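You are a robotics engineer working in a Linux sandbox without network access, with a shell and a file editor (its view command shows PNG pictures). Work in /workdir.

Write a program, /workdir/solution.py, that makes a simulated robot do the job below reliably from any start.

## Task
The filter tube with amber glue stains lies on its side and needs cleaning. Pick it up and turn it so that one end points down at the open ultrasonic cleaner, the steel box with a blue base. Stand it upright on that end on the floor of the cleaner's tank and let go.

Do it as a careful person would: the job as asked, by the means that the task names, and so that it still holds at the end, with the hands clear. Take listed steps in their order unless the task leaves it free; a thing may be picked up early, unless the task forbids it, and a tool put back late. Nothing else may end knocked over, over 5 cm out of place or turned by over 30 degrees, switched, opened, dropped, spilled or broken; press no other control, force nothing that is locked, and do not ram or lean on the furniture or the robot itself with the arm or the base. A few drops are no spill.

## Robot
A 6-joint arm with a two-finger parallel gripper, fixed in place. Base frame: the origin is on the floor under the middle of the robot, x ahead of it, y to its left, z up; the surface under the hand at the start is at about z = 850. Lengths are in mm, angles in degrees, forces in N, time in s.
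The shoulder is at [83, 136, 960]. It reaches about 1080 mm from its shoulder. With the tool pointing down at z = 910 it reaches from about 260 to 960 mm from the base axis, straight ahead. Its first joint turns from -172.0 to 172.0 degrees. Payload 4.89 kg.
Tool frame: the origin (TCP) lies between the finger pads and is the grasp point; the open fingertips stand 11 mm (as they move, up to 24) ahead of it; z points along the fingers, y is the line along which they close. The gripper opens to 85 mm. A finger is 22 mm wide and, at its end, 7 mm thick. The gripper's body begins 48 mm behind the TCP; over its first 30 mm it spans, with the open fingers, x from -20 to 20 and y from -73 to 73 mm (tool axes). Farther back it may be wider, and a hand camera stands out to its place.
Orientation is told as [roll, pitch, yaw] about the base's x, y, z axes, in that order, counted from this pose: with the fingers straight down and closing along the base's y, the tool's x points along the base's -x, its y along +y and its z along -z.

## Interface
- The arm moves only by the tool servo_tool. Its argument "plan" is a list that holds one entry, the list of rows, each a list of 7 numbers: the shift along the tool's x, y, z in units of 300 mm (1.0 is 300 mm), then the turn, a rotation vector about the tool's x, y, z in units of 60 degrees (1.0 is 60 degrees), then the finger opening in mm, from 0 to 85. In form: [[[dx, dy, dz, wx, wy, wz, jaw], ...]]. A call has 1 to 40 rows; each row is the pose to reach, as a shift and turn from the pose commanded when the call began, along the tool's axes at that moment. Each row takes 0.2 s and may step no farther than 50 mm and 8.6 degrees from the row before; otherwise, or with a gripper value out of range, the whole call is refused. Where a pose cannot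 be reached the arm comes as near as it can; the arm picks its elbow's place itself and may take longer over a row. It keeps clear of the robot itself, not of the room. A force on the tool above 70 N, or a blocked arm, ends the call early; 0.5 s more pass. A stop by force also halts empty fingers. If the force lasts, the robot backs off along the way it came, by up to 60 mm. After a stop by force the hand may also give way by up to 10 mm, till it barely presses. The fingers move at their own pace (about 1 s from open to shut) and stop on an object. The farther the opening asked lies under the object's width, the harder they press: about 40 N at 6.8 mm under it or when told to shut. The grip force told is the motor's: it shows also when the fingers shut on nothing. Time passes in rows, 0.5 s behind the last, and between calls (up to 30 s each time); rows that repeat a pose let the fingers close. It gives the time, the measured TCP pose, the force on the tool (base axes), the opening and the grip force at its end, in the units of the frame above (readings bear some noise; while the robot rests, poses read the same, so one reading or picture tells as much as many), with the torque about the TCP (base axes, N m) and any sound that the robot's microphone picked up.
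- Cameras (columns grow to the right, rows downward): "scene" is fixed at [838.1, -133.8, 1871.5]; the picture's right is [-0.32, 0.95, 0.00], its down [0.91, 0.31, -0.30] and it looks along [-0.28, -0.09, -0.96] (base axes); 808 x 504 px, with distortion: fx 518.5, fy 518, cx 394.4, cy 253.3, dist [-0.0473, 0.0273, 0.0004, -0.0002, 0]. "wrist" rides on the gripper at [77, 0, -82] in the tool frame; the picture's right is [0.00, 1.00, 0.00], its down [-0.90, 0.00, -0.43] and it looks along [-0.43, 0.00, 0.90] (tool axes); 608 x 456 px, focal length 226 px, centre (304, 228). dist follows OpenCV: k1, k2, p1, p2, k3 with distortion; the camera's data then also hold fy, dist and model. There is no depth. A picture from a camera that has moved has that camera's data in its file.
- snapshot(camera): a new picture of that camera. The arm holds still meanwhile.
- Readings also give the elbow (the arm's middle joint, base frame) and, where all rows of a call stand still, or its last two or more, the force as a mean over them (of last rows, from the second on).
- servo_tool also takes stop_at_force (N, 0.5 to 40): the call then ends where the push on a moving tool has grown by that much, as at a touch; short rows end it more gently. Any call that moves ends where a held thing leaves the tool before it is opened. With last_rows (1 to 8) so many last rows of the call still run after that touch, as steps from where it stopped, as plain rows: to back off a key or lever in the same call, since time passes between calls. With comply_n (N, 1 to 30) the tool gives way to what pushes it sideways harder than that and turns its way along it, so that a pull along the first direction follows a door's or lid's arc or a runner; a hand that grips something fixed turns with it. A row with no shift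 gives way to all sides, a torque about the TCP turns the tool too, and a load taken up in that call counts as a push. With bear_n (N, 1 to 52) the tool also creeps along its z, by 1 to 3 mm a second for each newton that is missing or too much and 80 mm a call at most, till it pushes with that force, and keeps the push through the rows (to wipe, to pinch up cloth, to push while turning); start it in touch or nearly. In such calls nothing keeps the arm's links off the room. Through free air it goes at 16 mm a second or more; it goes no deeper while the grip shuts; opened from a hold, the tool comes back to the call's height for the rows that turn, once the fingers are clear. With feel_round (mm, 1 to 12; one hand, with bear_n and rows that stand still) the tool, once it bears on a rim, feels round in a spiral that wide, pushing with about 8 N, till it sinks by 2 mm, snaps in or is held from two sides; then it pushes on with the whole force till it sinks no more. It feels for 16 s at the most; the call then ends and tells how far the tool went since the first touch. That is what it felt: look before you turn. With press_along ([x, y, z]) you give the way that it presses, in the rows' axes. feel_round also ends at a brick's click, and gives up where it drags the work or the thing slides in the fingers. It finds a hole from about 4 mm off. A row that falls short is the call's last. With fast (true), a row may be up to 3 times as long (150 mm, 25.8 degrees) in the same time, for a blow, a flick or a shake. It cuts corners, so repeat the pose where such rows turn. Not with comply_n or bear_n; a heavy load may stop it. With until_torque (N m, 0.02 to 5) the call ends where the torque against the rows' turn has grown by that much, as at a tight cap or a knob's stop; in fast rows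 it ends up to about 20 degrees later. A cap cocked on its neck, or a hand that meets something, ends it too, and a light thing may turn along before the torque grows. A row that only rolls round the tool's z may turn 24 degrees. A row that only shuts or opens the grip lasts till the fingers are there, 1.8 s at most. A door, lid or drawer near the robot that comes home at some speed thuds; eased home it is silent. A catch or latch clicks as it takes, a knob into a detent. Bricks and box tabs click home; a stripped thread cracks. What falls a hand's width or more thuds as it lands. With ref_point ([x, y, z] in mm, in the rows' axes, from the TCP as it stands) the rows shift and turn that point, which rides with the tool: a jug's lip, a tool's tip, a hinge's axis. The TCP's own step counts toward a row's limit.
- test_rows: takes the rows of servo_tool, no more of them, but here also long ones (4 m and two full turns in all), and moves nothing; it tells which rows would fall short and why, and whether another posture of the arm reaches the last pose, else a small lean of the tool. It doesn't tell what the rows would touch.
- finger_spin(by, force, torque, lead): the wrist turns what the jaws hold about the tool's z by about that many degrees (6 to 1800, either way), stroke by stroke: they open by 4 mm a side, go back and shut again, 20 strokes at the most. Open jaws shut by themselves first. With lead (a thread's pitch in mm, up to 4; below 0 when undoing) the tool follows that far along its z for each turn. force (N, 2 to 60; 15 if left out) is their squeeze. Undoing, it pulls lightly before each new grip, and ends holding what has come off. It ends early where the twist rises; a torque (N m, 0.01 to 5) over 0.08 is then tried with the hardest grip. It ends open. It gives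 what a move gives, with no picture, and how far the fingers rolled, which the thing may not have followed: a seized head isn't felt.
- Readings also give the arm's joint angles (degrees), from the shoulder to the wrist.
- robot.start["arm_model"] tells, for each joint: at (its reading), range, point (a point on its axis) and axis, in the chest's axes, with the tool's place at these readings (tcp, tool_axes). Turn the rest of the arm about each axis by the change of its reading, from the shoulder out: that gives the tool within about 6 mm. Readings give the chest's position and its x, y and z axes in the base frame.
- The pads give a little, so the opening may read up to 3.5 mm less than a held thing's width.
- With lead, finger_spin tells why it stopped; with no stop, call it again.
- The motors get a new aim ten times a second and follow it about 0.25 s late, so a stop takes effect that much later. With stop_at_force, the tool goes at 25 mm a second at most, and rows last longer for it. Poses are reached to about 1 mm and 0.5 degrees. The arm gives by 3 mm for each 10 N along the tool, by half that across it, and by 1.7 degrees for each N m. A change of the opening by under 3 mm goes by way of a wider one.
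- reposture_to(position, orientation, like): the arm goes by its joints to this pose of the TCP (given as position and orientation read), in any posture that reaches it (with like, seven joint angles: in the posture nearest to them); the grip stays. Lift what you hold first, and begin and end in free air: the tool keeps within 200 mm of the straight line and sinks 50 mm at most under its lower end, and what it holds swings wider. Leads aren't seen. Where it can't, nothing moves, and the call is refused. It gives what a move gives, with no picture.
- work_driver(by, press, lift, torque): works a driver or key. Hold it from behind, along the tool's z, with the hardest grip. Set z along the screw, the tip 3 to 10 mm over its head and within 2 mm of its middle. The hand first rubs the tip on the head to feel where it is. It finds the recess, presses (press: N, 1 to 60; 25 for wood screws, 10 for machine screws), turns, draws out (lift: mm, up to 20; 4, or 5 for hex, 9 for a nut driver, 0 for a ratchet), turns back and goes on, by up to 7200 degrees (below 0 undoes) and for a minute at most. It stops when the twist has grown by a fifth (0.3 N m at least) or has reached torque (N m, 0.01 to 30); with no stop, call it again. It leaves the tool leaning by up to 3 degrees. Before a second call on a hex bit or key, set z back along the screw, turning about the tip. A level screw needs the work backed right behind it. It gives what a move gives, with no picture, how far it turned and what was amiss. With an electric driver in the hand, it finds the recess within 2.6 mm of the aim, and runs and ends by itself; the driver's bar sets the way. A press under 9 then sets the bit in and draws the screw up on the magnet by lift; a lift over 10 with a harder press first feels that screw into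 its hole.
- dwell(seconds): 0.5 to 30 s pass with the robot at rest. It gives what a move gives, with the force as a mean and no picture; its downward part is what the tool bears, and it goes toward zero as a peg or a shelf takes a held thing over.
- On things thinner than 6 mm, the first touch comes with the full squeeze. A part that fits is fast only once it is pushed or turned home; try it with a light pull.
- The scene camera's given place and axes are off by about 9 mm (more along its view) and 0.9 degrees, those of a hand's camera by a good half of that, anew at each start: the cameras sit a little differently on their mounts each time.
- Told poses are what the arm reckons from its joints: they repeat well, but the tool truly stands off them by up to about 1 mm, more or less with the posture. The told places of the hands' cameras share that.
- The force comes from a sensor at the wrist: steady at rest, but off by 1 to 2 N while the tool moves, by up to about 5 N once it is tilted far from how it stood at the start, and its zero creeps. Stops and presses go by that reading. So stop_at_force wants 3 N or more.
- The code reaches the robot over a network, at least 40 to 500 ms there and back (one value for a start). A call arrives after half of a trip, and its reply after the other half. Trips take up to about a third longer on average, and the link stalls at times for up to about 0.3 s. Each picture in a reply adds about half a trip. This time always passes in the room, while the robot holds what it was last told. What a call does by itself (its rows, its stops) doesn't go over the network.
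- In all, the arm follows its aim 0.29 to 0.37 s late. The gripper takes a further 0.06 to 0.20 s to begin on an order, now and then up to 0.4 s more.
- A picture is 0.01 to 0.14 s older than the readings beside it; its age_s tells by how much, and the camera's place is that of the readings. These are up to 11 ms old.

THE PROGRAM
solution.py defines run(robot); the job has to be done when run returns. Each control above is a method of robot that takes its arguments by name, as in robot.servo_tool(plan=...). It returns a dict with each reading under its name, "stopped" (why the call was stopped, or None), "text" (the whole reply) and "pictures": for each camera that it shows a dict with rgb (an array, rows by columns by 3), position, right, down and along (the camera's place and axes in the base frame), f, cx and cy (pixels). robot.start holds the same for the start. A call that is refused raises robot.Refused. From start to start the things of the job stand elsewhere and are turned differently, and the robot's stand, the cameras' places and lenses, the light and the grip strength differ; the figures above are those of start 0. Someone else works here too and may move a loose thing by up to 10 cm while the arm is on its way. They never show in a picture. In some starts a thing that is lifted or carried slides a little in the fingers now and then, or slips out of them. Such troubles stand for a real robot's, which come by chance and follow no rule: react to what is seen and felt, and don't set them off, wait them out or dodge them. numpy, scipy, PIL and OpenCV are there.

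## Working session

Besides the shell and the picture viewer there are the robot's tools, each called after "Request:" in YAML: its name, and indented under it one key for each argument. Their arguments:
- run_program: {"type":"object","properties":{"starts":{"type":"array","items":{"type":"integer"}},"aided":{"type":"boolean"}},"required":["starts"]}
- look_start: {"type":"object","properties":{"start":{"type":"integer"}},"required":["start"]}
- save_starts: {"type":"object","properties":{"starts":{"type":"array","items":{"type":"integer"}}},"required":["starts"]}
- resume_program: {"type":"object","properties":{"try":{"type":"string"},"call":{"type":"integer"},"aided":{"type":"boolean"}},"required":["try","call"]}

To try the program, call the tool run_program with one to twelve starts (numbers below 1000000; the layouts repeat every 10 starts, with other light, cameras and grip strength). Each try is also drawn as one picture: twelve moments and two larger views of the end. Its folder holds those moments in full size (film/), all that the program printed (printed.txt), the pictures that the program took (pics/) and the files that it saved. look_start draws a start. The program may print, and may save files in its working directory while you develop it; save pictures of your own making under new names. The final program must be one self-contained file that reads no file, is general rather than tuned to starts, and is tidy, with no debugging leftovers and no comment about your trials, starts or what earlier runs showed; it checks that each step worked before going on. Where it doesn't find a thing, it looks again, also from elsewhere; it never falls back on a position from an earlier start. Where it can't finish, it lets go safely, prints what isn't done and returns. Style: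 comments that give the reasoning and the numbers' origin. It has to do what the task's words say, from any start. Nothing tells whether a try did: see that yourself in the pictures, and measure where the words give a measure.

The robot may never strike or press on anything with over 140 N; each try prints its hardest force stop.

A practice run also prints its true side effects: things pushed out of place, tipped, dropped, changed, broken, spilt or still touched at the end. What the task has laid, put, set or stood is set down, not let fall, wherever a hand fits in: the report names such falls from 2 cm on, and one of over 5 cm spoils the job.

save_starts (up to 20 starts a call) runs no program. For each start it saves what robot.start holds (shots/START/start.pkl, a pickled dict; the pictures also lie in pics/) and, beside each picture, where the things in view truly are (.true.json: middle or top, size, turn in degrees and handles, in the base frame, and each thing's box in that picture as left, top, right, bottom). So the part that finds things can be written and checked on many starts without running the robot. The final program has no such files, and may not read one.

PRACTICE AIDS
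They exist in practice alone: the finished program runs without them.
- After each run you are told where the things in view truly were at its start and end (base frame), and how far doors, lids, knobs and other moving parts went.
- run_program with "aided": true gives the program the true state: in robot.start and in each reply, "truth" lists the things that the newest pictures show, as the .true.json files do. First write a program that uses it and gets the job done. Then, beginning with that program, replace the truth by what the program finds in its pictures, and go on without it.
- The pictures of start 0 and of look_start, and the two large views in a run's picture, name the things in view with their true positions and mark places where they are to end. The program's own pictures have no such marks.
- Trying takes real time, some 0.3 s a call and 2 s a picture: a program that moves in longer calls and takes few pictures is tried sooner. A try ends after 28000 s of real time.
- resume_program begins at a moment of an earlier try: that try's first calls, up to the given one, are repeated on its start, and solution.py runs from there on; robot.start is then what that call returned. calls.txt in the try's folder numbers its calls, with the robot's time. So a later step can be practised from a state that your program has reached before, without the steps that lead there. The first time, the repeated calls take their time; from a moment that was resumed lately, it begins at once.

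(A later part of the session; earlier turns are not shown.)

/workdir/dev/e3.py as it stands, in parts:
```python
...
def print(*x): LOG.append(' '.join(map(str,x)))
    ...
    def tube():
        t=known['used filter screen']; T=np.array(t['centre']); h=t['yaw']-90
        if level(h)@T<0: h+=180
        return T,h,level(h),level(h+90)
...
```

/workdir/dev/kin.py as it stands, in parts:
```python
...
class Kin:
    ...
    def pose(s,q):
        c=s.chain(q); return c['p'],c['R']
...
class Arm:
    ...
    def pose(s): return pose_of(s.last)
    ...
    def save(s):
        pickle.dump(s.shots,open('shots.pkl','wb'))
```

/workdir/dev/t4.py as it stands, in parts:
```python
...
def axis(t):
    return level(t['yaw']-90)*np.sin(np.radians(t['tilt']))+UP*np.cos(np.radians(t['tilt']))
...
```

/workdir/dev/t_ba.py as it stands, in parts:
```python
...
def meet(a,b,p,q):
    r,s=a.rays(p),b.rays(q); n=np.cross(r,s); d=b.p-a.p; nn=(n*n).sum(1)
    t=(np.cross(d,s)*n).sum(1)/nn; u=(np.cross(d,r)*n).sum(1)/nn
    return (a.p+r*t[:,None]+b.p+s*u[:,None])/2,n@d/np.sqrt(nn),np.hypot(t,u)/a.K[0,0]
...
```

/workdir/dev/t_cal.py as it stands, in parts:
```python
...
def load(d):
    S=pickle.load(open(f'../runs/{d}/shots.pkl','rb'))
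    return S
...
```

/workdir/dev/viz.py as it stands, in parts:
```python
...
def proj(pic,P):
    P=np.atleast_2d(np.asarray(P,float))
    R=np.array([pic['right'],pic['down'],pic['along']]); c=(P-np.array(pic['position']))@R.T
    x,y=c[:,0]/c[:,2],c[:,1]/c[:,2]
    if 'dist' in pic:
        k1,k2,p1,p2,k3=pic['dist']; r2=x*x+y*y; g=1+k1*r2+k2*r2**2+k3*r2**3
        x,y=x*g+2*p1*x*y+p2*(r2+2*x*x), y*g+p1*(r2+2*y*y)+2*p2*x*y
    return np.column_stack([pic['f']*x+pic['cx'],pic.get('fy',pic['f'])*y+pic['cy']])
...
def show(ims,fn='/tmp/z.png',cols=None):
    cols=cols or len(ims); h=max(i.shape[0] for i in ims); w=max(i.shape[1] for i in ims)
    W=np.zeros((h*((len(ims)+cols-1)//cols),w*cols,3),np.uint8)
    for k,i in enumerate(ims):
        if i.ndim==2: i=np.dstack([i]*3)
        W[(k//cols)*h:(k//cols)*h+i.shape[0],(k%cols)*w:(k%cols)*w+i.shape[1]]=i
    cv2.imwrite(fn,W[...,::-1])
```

View /tmp/z.png

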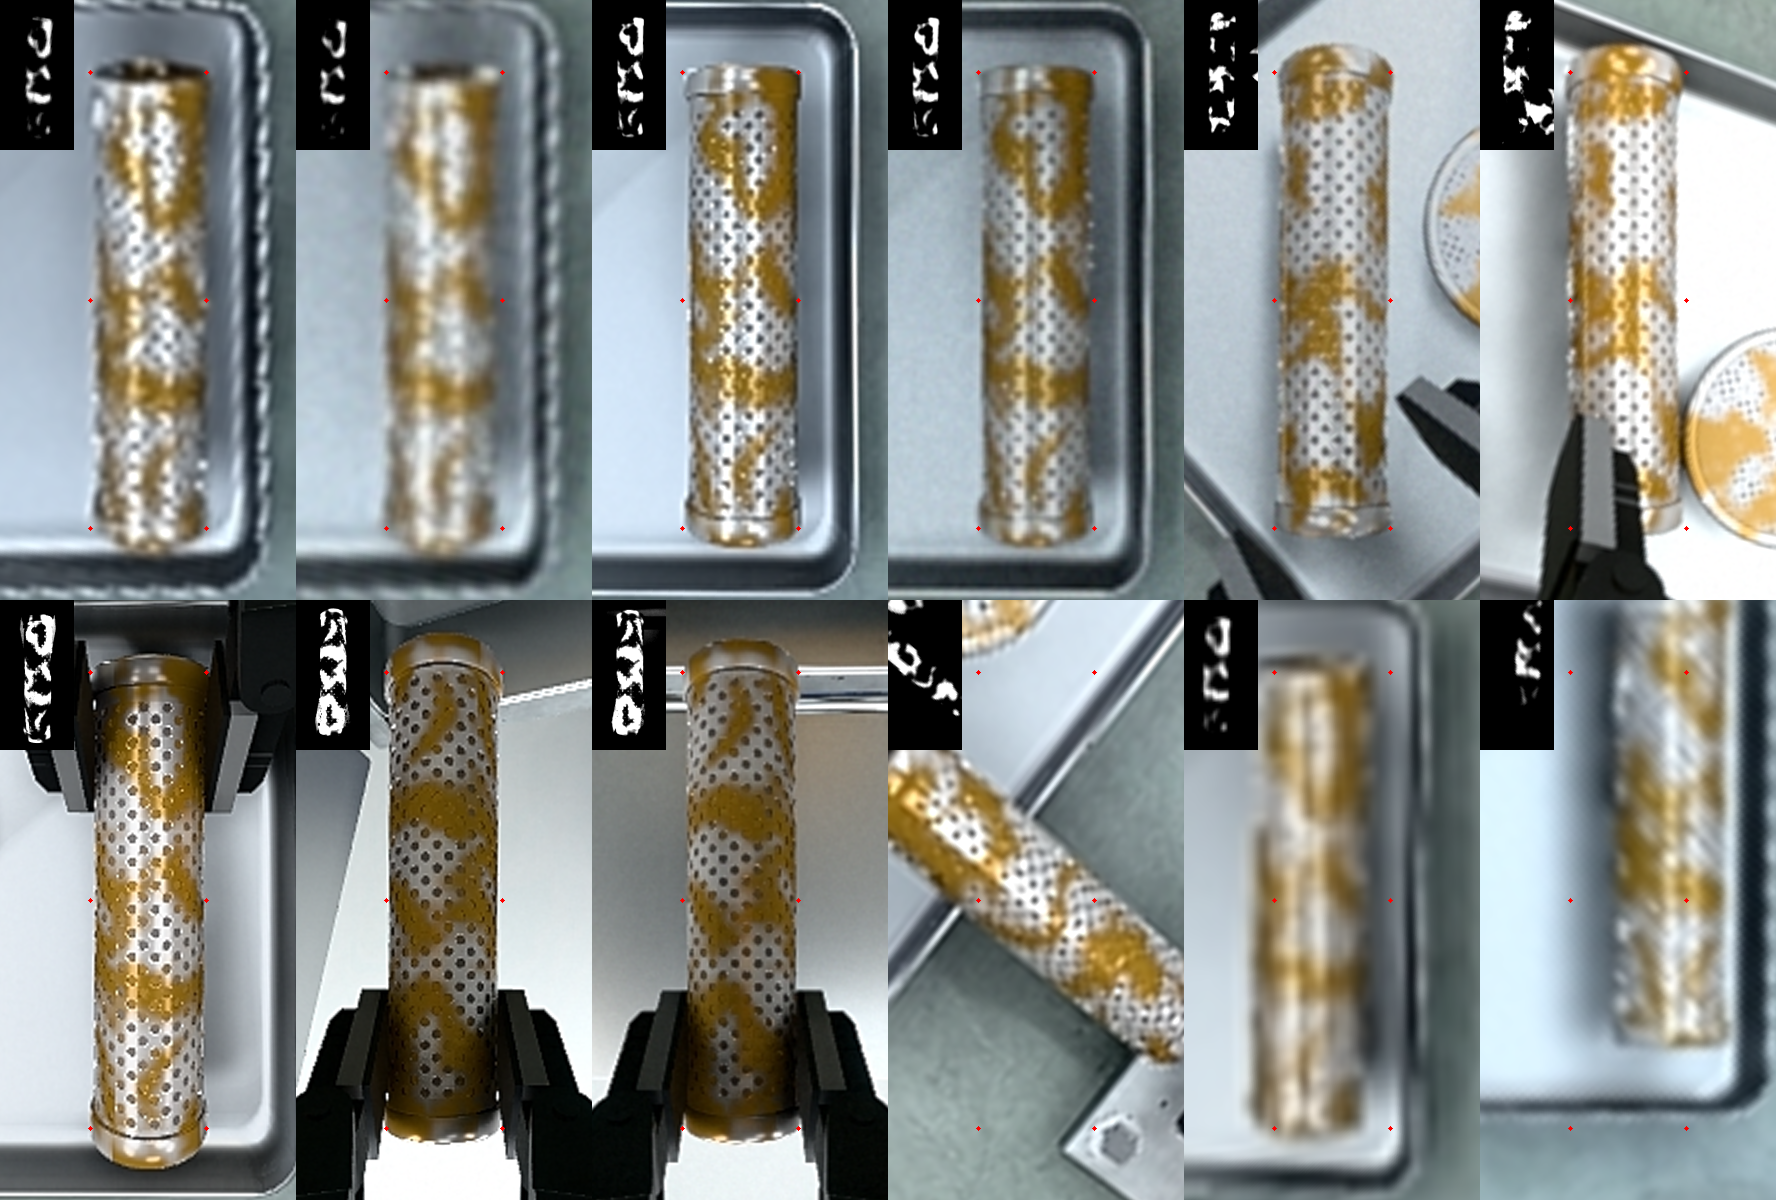

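```bash
mkdir -p /workdir/src; cd /workdir/src; cat > a_base.py <<'E'
"""Stand the glue-stained filter tube upright in the tank of the ultrasonic cleaner.

The hand camera surveys the cleaner and the tube, is calibrated on those pictures, and gives
a height map of the bench. The tube is taken near one end with a leaning hand, so that the
hand stays above the tank's rim once the tube hangs upright, and is lowered until it touches.
Lengths are in mm and angles in degrees, in the robot's base frame unless said otherwise.
"""
import itertools
from collections import namedtuple
from functools import cached_property

import cv2
import numpy as np
from scipy.optimize import least_squares
from scipy.spatial.transform import Rotation

UP = np.array([0.0, 0.0, 1.0])
BENCH = 850.0               # the work surface, as given with the robot

# Sizes of the things, measured in calibrated pictures.
HALF = 57.0                 # half the tube's length
RADIUS = 14.5               # of its end rings; the perforated wall is 1 mm thinner
RIM = BENCH + 194.0         # top of the cleaner
FLOOR = RIM - 98.0          # floor of its tank
BOX = (95.0, 85.0)          # half sizes of its top, along and across the lid's hinge
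FRAME = (79.0, 71.0)        # the inner edge of the bright frame on that top
TANK = (75.0, 68.0)         # the tank's walls
LID = 170.0                 # length of the lid, which stands open by 100 to 105 degrees
SKY = RIM + LID + 50.0      # the lid is the tallest thing: a hand above this is free


class Setback(Exception):
    """A step did not work; the job has to look again and start over from what it sees."""


# ---------------------------------------------------------------- geometry

Pose = namedtuple("Pose", "p R")
Tube = namedtuple("Tube", "centre axis")


def unit(v):
    return v / np.maximum(np.linalg.norm(v, axis=-1, keepdims=True), 1e-9)


def level(angle):
    """The horizontal direction with this heading."""
    return np.array([np.cos(np.radians(angle)), np.sin(np.radians(angle)), 0.0])


def heading(v):
    return np.degrees(np.arctan2(v[1], v[0]))


def skew(a, b):
    """The angle between two lines."""
    return np.degrees(np.arccos(min(abs(a @ b), 1.0)))


def turn_between(a, b):
    return np.degrees(Rotation.from_matrix(a.T @ b).magnitude())


def frame(z, x):
    """Axes with the given z, and x as near to the given one as it can be."""
    x = unit(x - z * (x @ z))
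    return np.column_stack([x, np.cross(z, x), z])


def leaning(head, lean, side=1):
    """Tool axes with the fingers leaning from straight down toward a heading and closing
    horizontally. The hand camera is on top (side 1) or underneath (side -1)."""
    ahead, s, c = level(head), np.sin(np.radians(lean)), np.cos(np.radians(lean))
    return frame(ahead * s - UP * c, side * (ahead * c + UP * s))


def to_tool(tube, pose):
    return Tube((tube.centre - pose.p) @ pose.R, tube.axis @ pose.R)


def to_base(tube, pose):
    return Tube(pose.p + pose.R @ tube.centre, pose.R @ tube.axis)


def finger_tip(jaw):
    """How far the tips stand ahead of the TCP (11 mm open, 24 shut): each finger swings on a
    57.5 mm link whose pivot lies 5.7 mm off the middle."""
    return np.sqrt(57.5 ** 2 - (jaw / 2 - 5.7) ** 2) - 33.0


def finger_boxes(jaw):
    """Corners (low, high) of the boxes that enclose both fingers and the palm, tool frame."""
    h, tip = jaw / 2, finger_tip(jaw)
    finger = [((-11, h, tip - 38), (11, h + 7.5, tip)),                     # pad
              ((-8, h + 7, tip - 38), (8, h + 13, tip - 7)),                # its backing
              ((-20, h, tip - 55), (20, h + 31, tip - 38)),                 # knuckle
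              ((-20, 0, -90), (20, max(h + 31, 64), tip - 55))]             # links and palm
    finger = np.array(finger, float)
    return np.vstack([finger, finger * (1, -1, 1)])
E
cat > b_view.py <<'E'


# ---------------------------------------------------------------- pictures

class View:
    """A picture with its camera. For the hand camera, tool and jaw tell what the hand hides."""

    def __init__(self, picture, tool=None, jaw=None):
        self.K = np.array([[picture["f"], 0, picture["cx"]],
                           [0, picture.get("fy", picture["f"]), picture["cy"]], [0, 0, 1.0]])
        self.rgb = np.ascontiguousarray(picture["rgb"])
        if "dist" in picture:
            self.rgb = cv2.undistort(self.rgb, self.K, np.array(picture["dist"], float))
        self.grey = cv2.cvtColor(self.rgb, cv2.COLOR_RGB2GRAY)
        self.size = self.grey.shape[::-1]
        axes = np.column_stack([picture["right"], picture["down"], picture["along"]])
        self.told = Pose(np.array(picture["position"], float),
                         Rotation.from_matrix(axes).as_matrix())
        self.p, self.R = self.told
        self.tool, self.jaw = tool, jaw

    def correct(self, mount):
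        """Apply the mount's error: a shift and a rotation vector along the camera's axes."""
        self.p = self.told.p + self.told.R @ mount[:3]
        self.R = self.told.R @ Rotation.from_rotvec(mount[3:], degrees=True).as_matrix()

    def pixels(self, points):
        c = (points - self.p) @ self.R
        return c[..., :2] / np.maximum(c[..., 2:], 1.0) * self.K.diagonal()[:2] + self.K[:2, 2]

    def rays(self, pixels):
        return (pixels - self.K[:2, 2]) / self.K.diagonal()[:2] @ self.R[:, :2].T + self.R[:, 2]

    def pixel_size(self, point):
        return max((point - self.p) @ self.R[:, 2], 1.0) / self.K[0, 0]

    def read(self, image, points):
        """The image's values where these points show, and zero outside the picture."""
        uv = self.pixels(points).astype(np.float32)
        values = cv2.remap(image, uv.reshape(-1, uv.shape[-2], 2), None, cv2.INTER_LINEAR)
        return values.reshape(uv.shape[:-1] + image.shape[2:])

    def homography(self, origin, ex=(1, 0, 0), ey=(0, 1, 0)):
        """Takes (i, j, 1) to the pixel of the point origin + i ex + j ey."""
        return self.K @ self.R.T @ np.column_stack([ex, ey, origin - self.p])

    def free(self):
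        """1 where the picture shows the room, 0 on the hand and the picture's border."""
        mask = np.ones(self.grey.shape, np.uint8)
        if self.tool is not None:
            for box in finger_boxes(self.jaw):
                corners = np.array(list(itertools.product(*box.T))) @ self.tool.R.T + self.tool.p
                cv2.fillConvexPoly(mask, cv2.convexHull(self.pixels(corners).astype(np.int32)), 0)
        return cv2.erode(mask, np.ones((7, 7)), borderValue=0).astype(np.float32)

    @cached_property
    def shade(self):
        """Log brightness, so that a step means the same under any exposure."""
        return cv2.GaussianBlur(np.log(self.grey.astype(np.float32) + 20), (0, 0), 0.7)

    @cached_property
    def amber(self):
        """How amber each pixel is, about 1 on thick glue. Most of any picture is grey, so the
        median takes out the colour cast. The last two terms keep out red and yellow things."""
        logs = np.log(cv2.GaussianBlur(self.rgb.astype(np.float32), (0, 0), 0.6) + 20)
        logs -= logs.mean(2, keepdims=True)
        r, g, b = cv2.split(logs - np.median(logs[self.grey > 50][::7], axis=0))
        return np.clip(np.minimum(r - b, np.minimum(2 * (g - b), 8 * (r - g))) - 0.1, 0, 1)

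    @cached_property
    def features(self):
        keys, descriptors = cv2.SIFT_create(1500, contrastThreshold=0.015).detectAndCompute(
            self.grey, self.free().astype(np.uint8))
        # OpenCV's SIFT works on a doubled picture, which shifts its points by a quarter pixel.
        return np.array([key.pt for key in keys]).reshape(-1, 2) - 0.25, descriptors


def warp(image, homography, size):
    return cv2.warpPerspective(image, homography, size,
                               flags=cv2.INTER_LINEAR | cv2.WARP_INVERSE_MAP)


def ray_miss(a, b, in_a, in_b):
    """By how many pixels the rays of matched points miss each other."""
    r, s, base = a.rays(in_a), b.rays(in_b), b.p - a.p
    normal = np.cross(r, s)
    square = (normal * normal).sum(1) + 1e-12
    depth = np.hypot(*[(np.cross(base, d) * normal).sum(1) / square for d in (s, r)])
    return normal @ base / np.sqrt(square) * a.K[0, 0] / np.maximum(depth, 150.0)


def calibrate(views):
    """The error of the hand camera's mount that lets matched rays of these views meet."""
    pairs = []
    for a, b in itertools.combinations(views, 2):
        (in_a, of_a), (in_b, of_b) = a.features, b.features
        if turn_between(a.R, b.R) > 10 and min(len(in_a), len(in_b)) > 10:
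            found = [(m.queryIdx, m.trainIdx) for m, rival in
                     cv2.BFMatcher().knnMatch(of_a, of_b, 2) if m.distance < 0.8 * rival.distance]
            i, j = np.array(found, int).reshape(-1, 2).T
            pairs.append((a, b, in_a[i], in_b[j]))

    def residuals(mount, scale):
        for view in views:
            view.correct(mount)
        miss = np.concatenate([ray_miss(*pair) for pair in pairs] + [np.zeros(0)])
        # Cauchy weights drop false matches; the mount is told good to about 6 mm and 0.6 deg.
        miss = np.sign(miss) * scale * np.sqrt(np.log1p((miss / scale) ** 2))
        return np.concatenate([miss, mount / (6, 6, 6, 0.6, 0.6, 0.6)])

    mount = np.zeros(6)
    for scale in (5, 2, 0.7, 0.5):
        mount = least_squares(residuals, mount, args=(scale,)).x
    return mount


def edge_points(main, *others):
    """Points on the sharp edges that main shows, by sweeping level planes through the views.
    The others are shifted at right angles, so that edges of any direction get a height."""
    def mean(image):
        return cv2.blur(image, (5, 5))

    def smooth(view):
        return cv2.GaussianBlur(16 * np.sqrt(view.grey.astype(np.float32)), (0, 0), 0.7)

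    # One plane for each 0.6 pixel of parallax, from under the bench to near the camera.
    step = 0.6 / (main.K[0, 0] * max(np.linalg.norm(v.p - main.p) for v in others))
    nearness = np.arange(1 / (main.p[2] - BENCH + 15), 1 / max(main.p[2] - SKY, 110), step)
    a = smooth(main)
    mean_a = mean(a)
    spread_a = mean(a * a) - mean_a ** 2
    match = np.zeros((len(nearness),) + a.shape, np.float32)
    for view in others:
        image, free = smooth(view), view.free()
        for k, z in enumerate(main.p[2] - 1 / nearness):
            carry = view.homography(z * UP) @ np.linalg.inv(main.homography(z * UP))
            b = warp(image, carry, main.size)
            mean_b = mean(b)
            # Correlation, damped by the grain of an even surface (a variance of about 4).
            alike = 2 * (mean(a * b) - mean_a * mean_b) / (spread_a + mean(b * b) - mean_b ** 2 + 4)
            match[k] += cv2.blur(alike * warp(free, carry, main.size), (3, 3)) / len(others)

    best = match.argmax(0)
    near = np.clip(best + np.arange(-3, 4)[:, None, None], 0, len(match) - 1)
    below, peak, above = np.take_along_axis(match, near[2:5], 0)
    plane = best + (above - below) / (2 * (2 * peak - below - above) + 1e-6)
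    np.put_along_axis(match, near, -1, 0)
    sure = (peak > 0.7) & (peak > match.max(0) + 0.12) & (best > 0) & (best < len(match) - 1)
    planes = np.where(sure & (main.free() > 0), 16 * plane, -99).astype(np.int16)
    cv2.filterSpeckles(planes, -99, 40, 12)
    # The window smears an edge's height over its neighbours: keep the edge's crest alone.
    slope = cv2.magnitude(cv2.Sobel(a, -1, 1, 0), cv2.Sobel(a, -1, 0, 1))
    rows, columns = np.nonzero((planes > -99) & (slope > 0.75 * cv2.dilate(slope, np.ones((7, 7)))))
    rays = main.rays(np.column_stack([columns, rows]))
    drop = 1 / (nearness[0] + step * plane[rows, columns])
    return (main.p - rays * (drop / rays[:, 2])[:, None])[rays[:, 2] < -0.3]


def search_plane(view, images, z, middle, reach, cell, angles, rate):
    """Rate every place and heading on a level plane. The images are seen from straight above,
    turned to each heading, and given to rate. Gives the best places as (score, point, heading)."""
    n = int(2 * reach / cell)
    found = []
    for angle in angles:
        ex, ey = cell * level(angle), cell * level(angle + 90)
        origin = np.array([middle[0], middle[1], z]) - n / 2 * (ex + ey)
        carry = view.homography(origin, ex, ey)
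        score = rate(*[warp(image, carry, (n, n)) for image in images])
        for _ in range(3):
            _, top, _, (i, j) = cv2.minMaxLoc(score)
            found.append((top, origin + i * ex + j * ey, angle))
            cv2.circle(score, (i, j), int(60 / cell), -9, -1)
    return distinct([f for f in found if (f[1] - view.p) @ view.R[:, 2] > 0])


def distinct(found):
    """The finds, best first, without those within 60 mm of a better one."""
    kept = []
    for find in sorted(found, key=lambda f: -f[0]):
        if all(np.linalg.norm(find[1] - other[1]) > 60 for other in kept):
            kept.append(find)
    return kept


def patch(image, cell, x, y, length, width):
    """For each place, the mean over a rectangle that lies (x, y) mm from it."""
    size = [2 * int(side / cell / 2) + 1 for side in (length, width)]
    return np.roll(cv2.blur(image, size), (-round(y / cell), -round(x / cell)), (0, 1))


def climb(rate, spread, rounds=14):
    """The offsets, within about spread, that rate likes best, and their score. Each round draws
    a swarm from the spread of the last one's best; this steps over the ripples of a texture."""
    random = np.random.default_rng(0)
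    spread = np.array(spread, float)
    centre, shape = np.zeros(len(spread)), np.eye(len(spread))
    for _ in range(rounds):
        swarm = random.multivariate_normal(centre, shape, 160, method="cholesky")
        best = swarm[np.argsort(-rate(swarm * spread))[:20]]
        shape = 0.25 * shape + 0.75 * (best - centre).T @ (best - centre) / len(best)
        centre = best.mean(0)
    return centre * spread, float(rate(centre[None] * spread)[0])
E
cat > c_find.py <<'E'


# ---------------------------------------------------------------- finding the tube

def spot_tubes(view, z, middle, reach):
    """Places where a lying tube may be: a strip of its size, blotched amber in each third of
    its length, with little amber beside it. This leaves out the stained disc (too wide and
    short) and wooden things (evenly coloured)."""
    cell = 3.0

    def rate(amber, blotches):
        thirds = [patch(amber, cell, x, 0, 36, 24) for x in (-37, 0, 37)]
        beside = [patch(amber, cell, 0, y, 110, 9) for y in (-24, 24)]
        beyond = [patch(amber, cell, x, 0, 9, 24) for x in (-70, 70)]
        inside = np.minimum(sum(thirds) / 3, 2.5 * np.minimum.reduce(thirds))
        inside = np.minimum(inside, 2.5 * patch(blotches, cell, 0, 0, 80, 9))
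        return inside - 0.6 * sum(beside) - 0.2 * sum(beyond)

    amber = np.minimum(view.amber, 0.6) / 0.6 * view.free()
    window = 2 * int(5 / view.pixel_size(np.array([*middle[:2], z]))) + 1
    window = int(np.clip(window, 5, 15))
    blotches = cv2.morphologyEx(amber, cv2.MORPH_GRADIENT, np.ones((window, window))) / 2
    return search_plane(view, (amber, blotches), z, middle, reach, cell, range(0, 180, 10), rate)


def outline(centres, axes, eye, grow):
    """Points on the outline, seen from eye, of each tube grown by so much all round."""
    to_eye = eye - centres
    along = (to_eye * axes).sum(1, keepdims=True)
    across = to_eye - along * axes
    sine = np.minimum(RADIUS / np.linalg.norm(across, axis=1, keepdims=True), 0.9)
    front = unit(across)
    basis = np.stack([axes, np.cross(axes, front), front], 1)
    ones, wall, arc = np.ones_like(along), RADIUS - 0.9 + grow, np.radians(np.linspace(25, 155, 8))
    parts = []
    for sign in (-1, 1):
        parts.append((np.linspace(-50, 50, 24) * ones, sign * wall * np.sqrt(1 - sine ** 2), wall * sine))
        # An end that faces the eye is bounded by its ring's far half, any other by the near half.
        half = np.where(sign * along > HALF, -1, 1)
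        parts.append((sign * (HALF + grow) * ones, (wall + 0.5) * np.cos(arc), half * (wall + 0.5) * np.sin(arc)))
    local = np.concatenate([np.stack(np.broadcast_arrays(*part), -1) for part in parts], 1)
    return centres[:, None] + local @ basis


def fit_tube(views, guess, shift=6.0, turn=6.0, rise=6.0, tip=6.0):
    """Fit the tube's outline to the views: amber inside it, none outside, and a step in
    brightness across it. The spreads tell how far the guess may be off sideways and in heading,
    in height and in tilt. Gives the tube and a score."""
    axes = frame(guess.axis, UP if abs(guess.axis[2]) < 0.99 else level(0))
    layers = [np.dstack([np.minimum(v.amber, 0.5) * 2, v.shade, v.free()]) for v in views]

    def tubes(x):
        return (guess.centre + x[:, :3] @ axes.T,
                unit(guess.axis + np.radians(x[:, 3:]) @ axes[:, :2].T))

    def rate(x):
        total, count = 0.0, 0.0
        for view, image in zip(views, layers):
            px = max(view.pixel_size(guess.centre), 0.6)
            deep, inner, near_in, near_out, outer = [
                np.moveaxis(view.read(image, outline(*tubes(x), view.p, grow)), -1, 0)
                for grow in (-8, -2.5 * px, -px, px, 2.5 * px)]
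            seen = inner[2] * outer[2]
            colour = deep[0] + inner[0] + near_in[0] - 1.5 * (near_out[0] + outer[0])
            step = np.minimum(np.abs(near_in[1] - near_out[1]), 0.25)
            total += (seen * (colour / 3 + 2 * step)).sum(1)
            count += seen.sum(1)
        return total / np.maximum(count, 30 * len(views))

    x, score = climb(rate, (rise, shift, shift, tip, turn))
    centres, directions = tubes(x[None])
    return Tube(centres[0], directions[0]), score
E
cd ../dev; cat > lib.py <<'E'
import glob,os,pickle,time,sys
exec(''.join(open(f).read() for f in sorted(glob.glob('/workdir/src/*.py'))))
from viz import show
np.set_printoptions(precision=2,suppress=True,linewidth=170)
RUNS=['006_start%d'%i for i in (3,4,5,6,8,9,12)]+['005_start0','005_start1','005_start2']
def tr(s,n='used filter screen'):
    for x in s['truth'] or []:
        if x['name']==n: return x
def pose_of(r):
    return Pose(np.array(r['position'],float), Rotation.from_euler('xyz',r['orientation'],degrees=True).as_matrix()@np.diag([-1.,1,-1]))
def get(d,recal=False):
    S=pickle.load(open(f'/workdir/runs/{d}/shots.pkl','rb')); W={}
    for s in S:
        k=s['cam'][0]+':'+s['tag']
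        while k in W: k+='+'
        W[k]=s
        s['v']=View(s['pic'],pose_of(s['last']),s['last']['width']) if k[0]=='w' else View(s['pic'])
    fn=f'/tmp/cal2_{d}.npy'
    if recal or not os.path.exists(fn):
        np.save(fn,calibrate([W[k]['v'] for k in W if k[0]=='w' and k[2:] in('start','c0','c1','s0','s1','s2','v4','s0v','s1u','s2u','v1','v2','v3','v3b')]))
    x=np.load(fn)
    for k,s in W.items():
        if k[0]=='w': s['v'].correct(x)
    return W,x
def true_tube(s):
    t=tr(s); return Tube(np.array(t['centre']),level(t['yaw']-90) if t['tilt']>45 else UP)
def shot(i):
    import json
    s=pickle.load(open(f'/workdir/shots/{i}/start.pkl','rb')); T={}
    for f in glob.glob(f'/workdir/shots/{i}/**/*.true.json',recursive=True):
        j=json.load(open(f))
        for x in (j if isinstance(j,list) else j.get('things',j)): T[x['name']]=x
    return s,T
E
cat > t5.py <<'E'
from lib import *
for i in range(20):
    s,T=shot(i); v=View(s['pictures']['scene']); t=time.time()
    F=spot_tubes(v,868,np.array([500,0,0]),900); c=T.get('used filter screen')
    print(i,'%.1fs'%(time.time()-t),[(round(f[0],2),int(np.linalg.norm(f[1]-c['centre'])) if c else None) for f in F[:4]],c and (F[0][2]-c['yaw']+90+90)%180-90)
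E
python t5.py
```

```text
0 0.2s [(0.33, 599), (0.3, 10), (0.26, 186), (0.18, 96)] -5.0
1 0.2s [(0.49, 658), (0.38, 591), (0.34, 15), (0.24, 195)] 85.0
2 0.2s [(0.38, 553), (0.34, 627), (0.3, 20), (0.25, 656)] -10.0
3 0.2s [(0.66, 620), (0.45, 582), (0.35, 632), (0.32, 14)] -15.0
4 0.2s [(0.36, 7), (0.36, 598), (0.29, 749), (0.24, 605)] 5.0
5 0.2s [(0.5, 630), (0.35, 24), (0.27, 212), (0.2, 90)] -15.0
6 0.2s [(0.32, 560), (0.31, 13), (0.25, 628), (0.23, 200)] -10.0
7 0.2s [(0.39, 8), (0.35, 221), (0.2, 86), (0.13, 602)] 5.0
8 0.2s [(0.39, 7), (0.27, 205), (0.24, 596), (0.2, 82)] 0.0
9 0.2s [(0.44, 587), (0.35, 14), (0.3, 692), (0.21, 184)] 5.0
10 0.2s [(0.47, 644), (0.39, 15), (0.35, 593), (0.24, 448)] 85.0
11 0.2s [(0.48, 637), (0.36, 12), (0.3, 209), (0.21, 85)] -15.0
12 0.2s [(0.49, 688), (0.48, 598), (0.32, 15), (0.23, 190)] 0.0
13 0.2s [(0.54, 579), (0.45, 603), (0.34, 605), (0.33, 21)] -15.0
14 0.2s [(0.43, 583), (0.3, 12), (0.25, 701), (0.23, 587)] 25.0
15 0.2s [(0.48, 628), (0.43, 725), (0.43, 627), (0.27, 28)] 5.0
16 0.2s [(0.55, 689), (0.5, 606), (0.3, 24), (0.26, 600)] 20.0
17 0.2s [(0.55, 717), (0.43, 591), (0.33, 9), (0.31, 706)] 25.0
18 0.2s [(0.48, 670), (0.33, 17), (0.33, 592), (0.24, 585)] -90.0
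19 0.2s [(0.37, 4), (0.22, 195), (0.21, 90), (0.1, 368)] 5.0
```

```bash
cd /workdir/dev; cat > t6.py <<'E'
from lib import *
ims=[]
for i in (0,1,3,5,12,13,15,17,18):
    s,T=shot(i); v=View(s['pictures']['scene'])
    F=spot_tubes(v,868,np.array([500,0,0]),900)
    for f in F[:4]:
        ex,ey=level(f[2])*.8,level(f[2]+90)*.8; H=v.homography(f[1]-110*ex-55*ey,ex,ey)
        im=np.vstack([warp(v.rgb,H,(220,110)),np.dstack([(warp(v.amber,H,(220,110))*255).astype(np.uint8)]*3)]); cv2.putText(im,'%d %.2f'%(i,f[0]),(2,125),0,.5,(255,0,255)); ims.append(im)
show(ims,cols=8)
E
python t6.py
```

```text
(no output)
```

View /tmp/z.png

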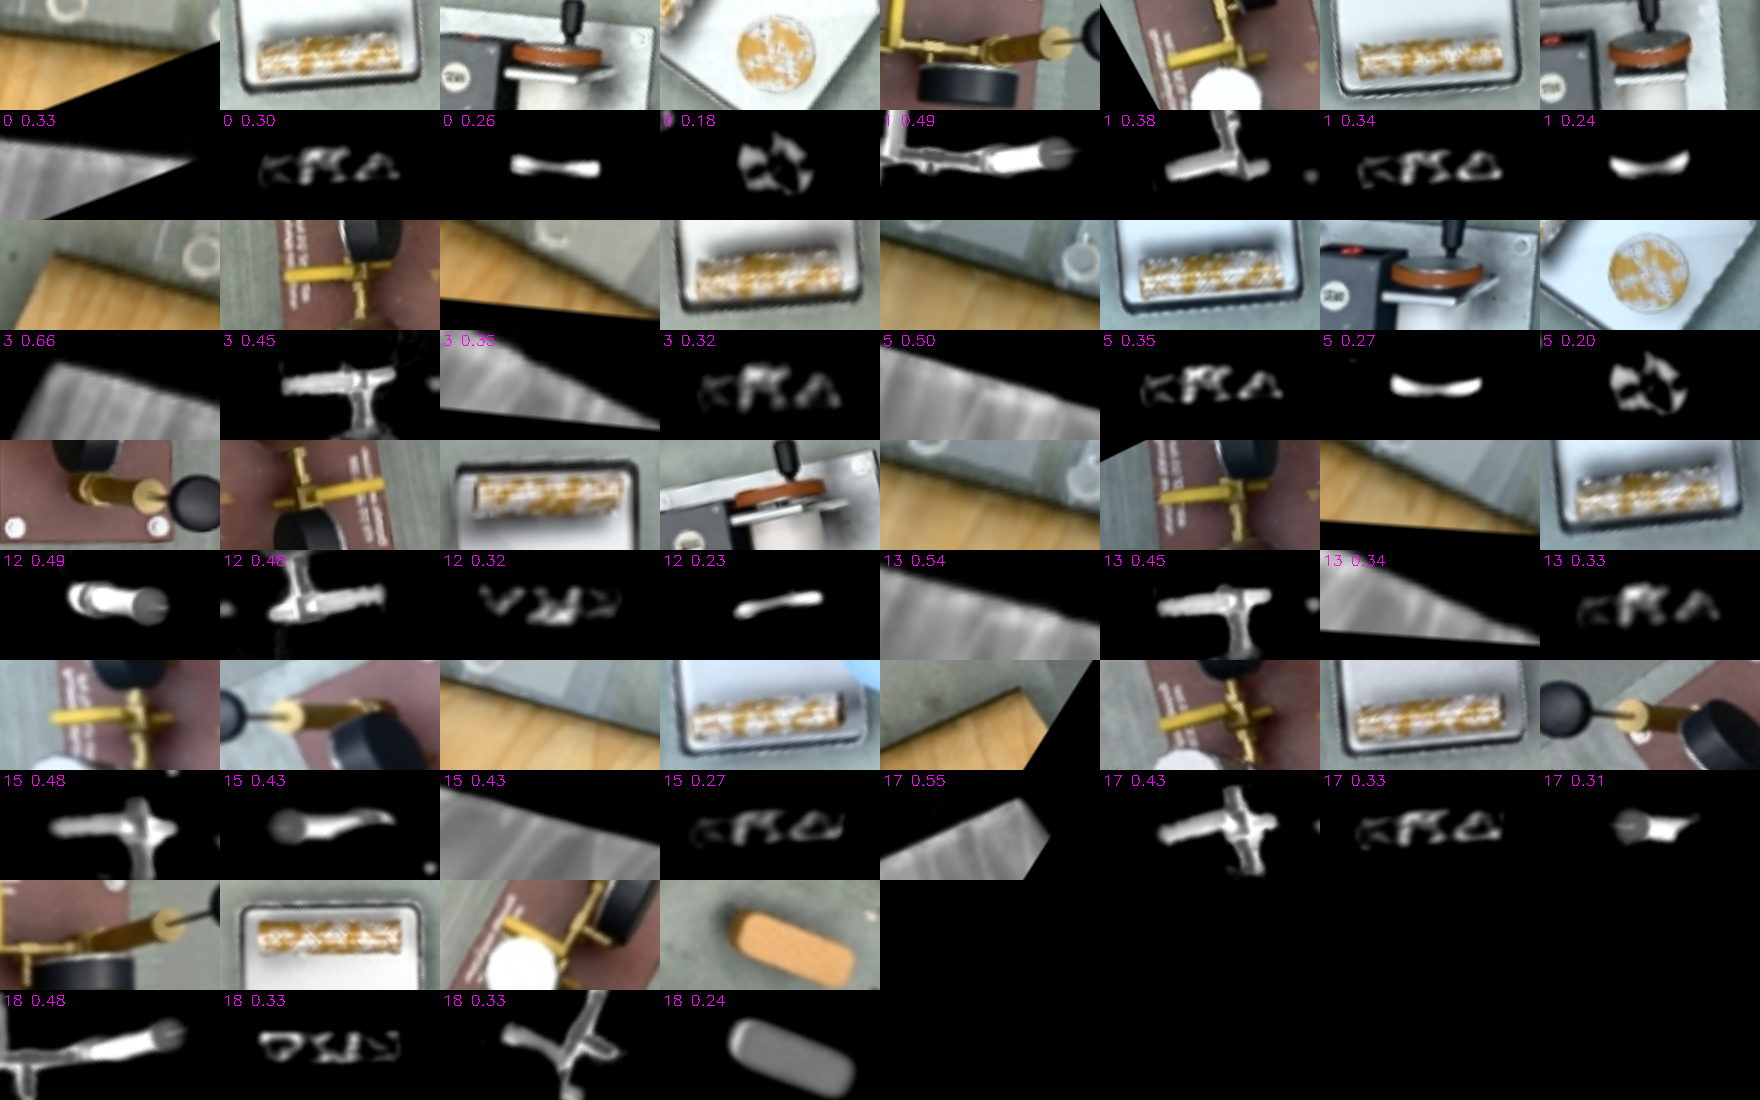

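```bash
cd /workdir/src; python - <<'E'
s=open('c_find.py').read()
a=s.index('def spot_tubes'); b=s.index('def outline')
s=s[:a]+'''def spot_tubes(view, z, middle, reach):
    """Places where a lying tube may be: a strip of its size on which amber and bare steel take
    turns, in each third of its length, with no amber beside it. This leaves out the stained
    disc (too wide and short) and things of wood or brass (evenly coloured)."""
    cell = 2.5

    def rate(amber, steel):
        near = np.ones((1, 9))
        mixed = np.minimum(cv2.dilate(amber, near), cv2.dilate(steel, near))
        thirds = [patch(mixed, cell, x, 0, 36, 22) for x in (-37, 0, 37)]
        beside = [patch(amber, cell, 0, y, 110, 10) for y in (-25, 25)]
        beyond = [patch(amber, cell, x, 0, 10, 24) for x in (-72, 72)]
        solid = cv2.erode(amber, np.ones((3, 15)))
        return (sum(thirds) / 6 + np.minimum.reduce(thirds) / 2 - patch(solid, cell, 0, 0, 80, 22)
                - 0.8 * sum(beside) - 0.2 * sum(beyond))

    amber = np.minimum(view.amber / 0.3, 1)
    bright = np.clip((view.shade - np.median(view.shade[view.grey > 50]) + 0.25) / 0.3, 0, 1)
    images = amber, bright * (1 - amber) * view.free()
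    return search_plane(view, images, z, middle, reach, cell, range(0, 180, 10), rate)


'''+s[b:]
open('c_find.py','w').write(s)
E
cd ../dev; python t5.py; cat > t7.py <<'E'
from lib import *
for d in RUNS:
    W,x=get(d); out=[]
    for k in ('w:c0','w:s0','w:s1','w:s2','w:v1','w:v3','w:v4','w:v5','w:lost','s:lost'):
        if k not in W or not tr(W[k]): continue
        c=true_tube(W[k]); F=spot_tubes(W[k]['v'],868,c.centre,500)
        e=[np.linalg.norm(f[1]-c.centre) for f in F]
        g=[(f,x) for f,x in zip(F,e) if x<30]; o=[f[0] for f,x in zip(F,e) if x>=30]
        out.append('%s %s/%.2f'%(k[2:],'%.2f(%d)'%(g[0][0][0],g[0][1]) if g else '--',o[0]))
    print(d,*out)
E
python t7.py
```

```text
0 0.4s [(0.74, 5), (0.43, 99), (0.23, 504), (0.22, 412)] 5.0
1 0.3s [(0.76, 14), (0.42, 80), (0.25, 396), (0.17, 70)] 5.0
2 0.3s [(0.71, 29), (0.43, 87), (0.2, 383), (0.14, 523)] 0.0
3 0.3s [(0.65, 13), (0.42, 92), (0.23, 343), (0.21, 410)] 5.0
4 0.3s [(0.63, 9), (0.41, 95), (0.29, 406), (0.26, 206)] -5.0
5 0.3s [(0.77, 31), (0.45, 91), (0.23, 527), (0.22, 386)] 5.0
6 0.2s [(0.72, 17), (0.45, 97), (0.23, 506), (0.2, 390)] 0.0
7 0.3s [(0.79, 5), (0.45, 95), (0.26, 345), (0.17, 334)] -5.0
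8 0.2s [(0.81, 8), (0.45, 90), (0.16, 71), (0.15, 69)] 0.0
9 0.2s [(0.74, 12), (0.43, 83), (0.26, 186), (0.22, 392)] 5.0
10 0.3s [(0.76, 15), (0.44, 103), (0.27, 192), (0.22, 410)] -5.0
11 0.3s [(0.74, 14), (0.44, 86), (0.25, 519), (0.21, 390)] 5.0
12 0.3s [(0.7, 15), (0.44, 110), (0.23, 418), (0.2, 191)] 0.0
13 0.3s [(0.65, 19), (0.42, 119), (0.21, 492), (0.19, 426)] 5.0
14 0.3s [(0.62, 12), (0.4, 85), (0.25, 200), (0.2, 386)] -5.0
15 0.3s [(0.68, 27), (0.41, 106), (0.22, 431), (0.1, 483)] 5.0
16 0.3s [(0.73, 21), (0.44, 115), (0.3, 182), (0.27, 611)] 0.0
17 0.3s [(0.71, 12), (0.43, 91), (0.27, 198), (0.22, 394)] 5.0
18 0.3s [(0.73, 21), (0.42, 87), (0.22, 225), (0.21, 384)] 0.0
19 0.3s [(0.78, 3), (0.45, 100), (0.22, 200), (0.21, 407)] 5.0
006_start3 c0 0.62(5)/0.40 s0 0.65(5)/0.40 s1 0.70(2)/0.43 s2 0.70(2)/0.43 v4 0.81(2)/0.42 v5 0.59(20)/0.40
006_start4 c0 0.65(5)/0.36 s0 0.67(0)/0.42 s1 0.75(2)/0.45 s2 0.75(5)/0.44 v4 0.80(5)/0.44 v5 0.75(12)/0.46
006_start5 c0 0.68(2)/0.42 s0 0.67(5)/0.40 s1 0.71(2)/0.43 s2 0.70(3)/0.42 v4 0.78(2)/0.46 v5 0.70(7)/0.44 lost 0.79(7)/0.42 lost --/0.76
006_start6 c0 0.67(7)/0.39 s0 0.77(2)/0.41 s1 0.80(5)/0.45 s2 0.79(7)/0.44 v4 0.83(5)/0.45 v5 0.76(10)/0.45 lost 0.74(11)/0.65 lost 0.70(24)/0.47
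006_start8 c0 0.66(3)/0.40 s0 0.76(2)/0.44 s1 0.78(5)/0.45 s2 0.81(7)/0.44 v4 0.82(7)/0.46 v5 0.71(10)/0.47
006_start9 c0 0.65(5)/0.36 s0 0.71(12)/0.40 s1 0.72(2)/0.42 s2 0.69(3)/0.42 v4 0.80(4)/0.44 v5 0.74(7)/0.31
006_start12 c0 0.47(5)/0.38 s0 0.51(7)/0.40 s1 0.63(2)/0.40 s2 0.65(2)/0.40 v4 0.83(5)/0.45 v5 0.77(7)/0.35
005_start0 c0 0.67(2)/0.36 v1 0.71(5)/0.44 v3 0.74(3)/0.43 v4 0.79(2)/0.39 v5 0.72(10)/0.28
005_start1 c0 0.71(2)/0.45 v1 0.73(2)/0.43 v3 0.75(5)/0.44 v4 0.82(5)/0.45 v5 0.76(12)/0.48
005_start2 c0 0.53(5)/0.33 v1 0.76(5)/0.44 v3 0.80(7)/0.42 v4 0.84(0)/0.45 v5 0.78(7)/0.47
```

```bash
cd /workdir/dev; cat > t8.py <<'E'
from lib import *
def err(t,c):
    a=t.axis*np.sign(t.axis@c.axis); n=np.cross(UP,c.axis); d=t.centre-c.centre
    return '[%4.1f %4.1f %4.1f|%4.1f %4.1f]'%(d@c.axis,d@n,d[2],np.degrees(a@n),np.degrees(a[2]))
if __name__=='__main__':
  for d in RUNS[:7]:
    W,x=get(d); out=[]
    for ks,kw in ((('s2','s2v','s2u'),{}),(('s2','s2v','s2u','s1'),{}),(('s2','s2v','s2u','s1','v4'),{}),(('v4',),dict(rise=.01,tip=.01)),(('v4',),{}),(('v5',),dict(rise=.01,tip=.01))):
        V=[W['w:'+k]['v'] for k in ks]; c=true_tube(W['w:'+ks[-1]])
        f=spot_tubes(V[0],868,c.centre,200)[0]; t=time.time()
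        T,sc=fit_tube(V,Tube(f[1],level(f[2])),**kw); out.append(err(T,c)+'%.2f'%sc)
    print(d[-2:],*out,'%.1fs'%(time.time()-t))
E
python t8.py
```

```text
t3 [ 2.5 -1.0 -1.6| 1.1  0.7]0.60 [-1.6 -1.0  7.2| 2.0  6.3]0.60 [ 0.6 -0.6  2.6|-0.5 -2.0]0.61 [ 0.8 -0.5  0.0|-0.9  0.0]0.73 [ 0.1 -0.7 -3.4|-1.0 -1.6]0.76 [-0.6  1.4 -1.0| 0.1  0.0]0.63 0.0s
t4 [ 2.1 -1.0 -3.1| 0.8 -3.7]0.73 [ 1.6 -1.2 -3.6| 1.8  3.3]0.71 [ 0.3 -0.6 -1.1|-0.1 -4.8]0.73 [ 0.2 -0.4 -0.0|-0.1 -0.0]0.79 [ 0.3 -0.5 -3.2|-0.3 -1.5]0.83 [-0.8 -0.6 -0.0|-0.2 -0.0]0.81 0.0s
t5 [ 3.7 -0.6 -2.6| 2.7  3.7]0.63 [ 3.4 -0.7 -2.3| 2.6  4.3]0.62 [-0.1  0.2  0.2| 0.4 -4.2]0.62 [-0.7  0.0 -0.0|-0.2 -0.0]0.70 [ 0.1  0.2 -2.2|-0.3 -1.3]0.72 [ 0.1 -0.2 -0.0|-0.7 -0.0]0.76 0.0s
t6 [ 0.2 -0.1 -0.8| 0.2 -5.0]0.74 [ 0.3  0.1  0.7| 0.8 -6.8]0.74 [-0.4 -0.2  0.6|-0.1 -6.0]0.75 [-0.8 -0.3 -0.0|-0.4 -0.0]0.82 [-0.7 -0.4 -0.9|-0.3 -3.6]0.84 [-0.6 -0.3 -0.0|-0.2 -0.0]0.80 0.0s
t8 [ 1.0  0.1 -1.5| 0.2 -1.0]0.77 [ 0.9  0.0 -1.0| 1.0 -0.1]0.75 [-0.3  0.4  1.2|-0.1 -4.5]0.76 [-1.0  0.3  0.0|-0.0  0.0]0.80 [-0.5  0.4 -2.4|-0.5 -0.2]0.82 [-0.7  0.6 -0.0|-0.1  0.0]0.86 0.0s
t9 [ 3.4  0.1 -6.6| 2.2 10.8]0.61 [ 4.6 -0.6 -5.6| 2.6  2.2]0.60 [-0.3  0.7  0.4| 0.0 -4.0]0.62 [-0.9  0.4 -0.0|-0.5  0.0]0.72 [-0.4  0.4 -1.4|-0.5 -1.2]0.73 [-0.2 -0.3 -1.0| 0.8  0.0]0.63 0.0s
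12 [ 1.7 -2.6  6.7| 2.5  2.1]0.53 [ 1.5 -2.3  8.4| 2.2 -0.2]0.52 [-0.6 -1.3  0.1|-0.2 -4.2]0.53 [-1.0 -1.1 -0.0|-0.6  0.0]0.66 [-0.6 -1.1 -2.5|-0.6 -1.8]0.67 [ 0.2  1.0 -1.0| 0.7  0.0]0.63 0.0s
```

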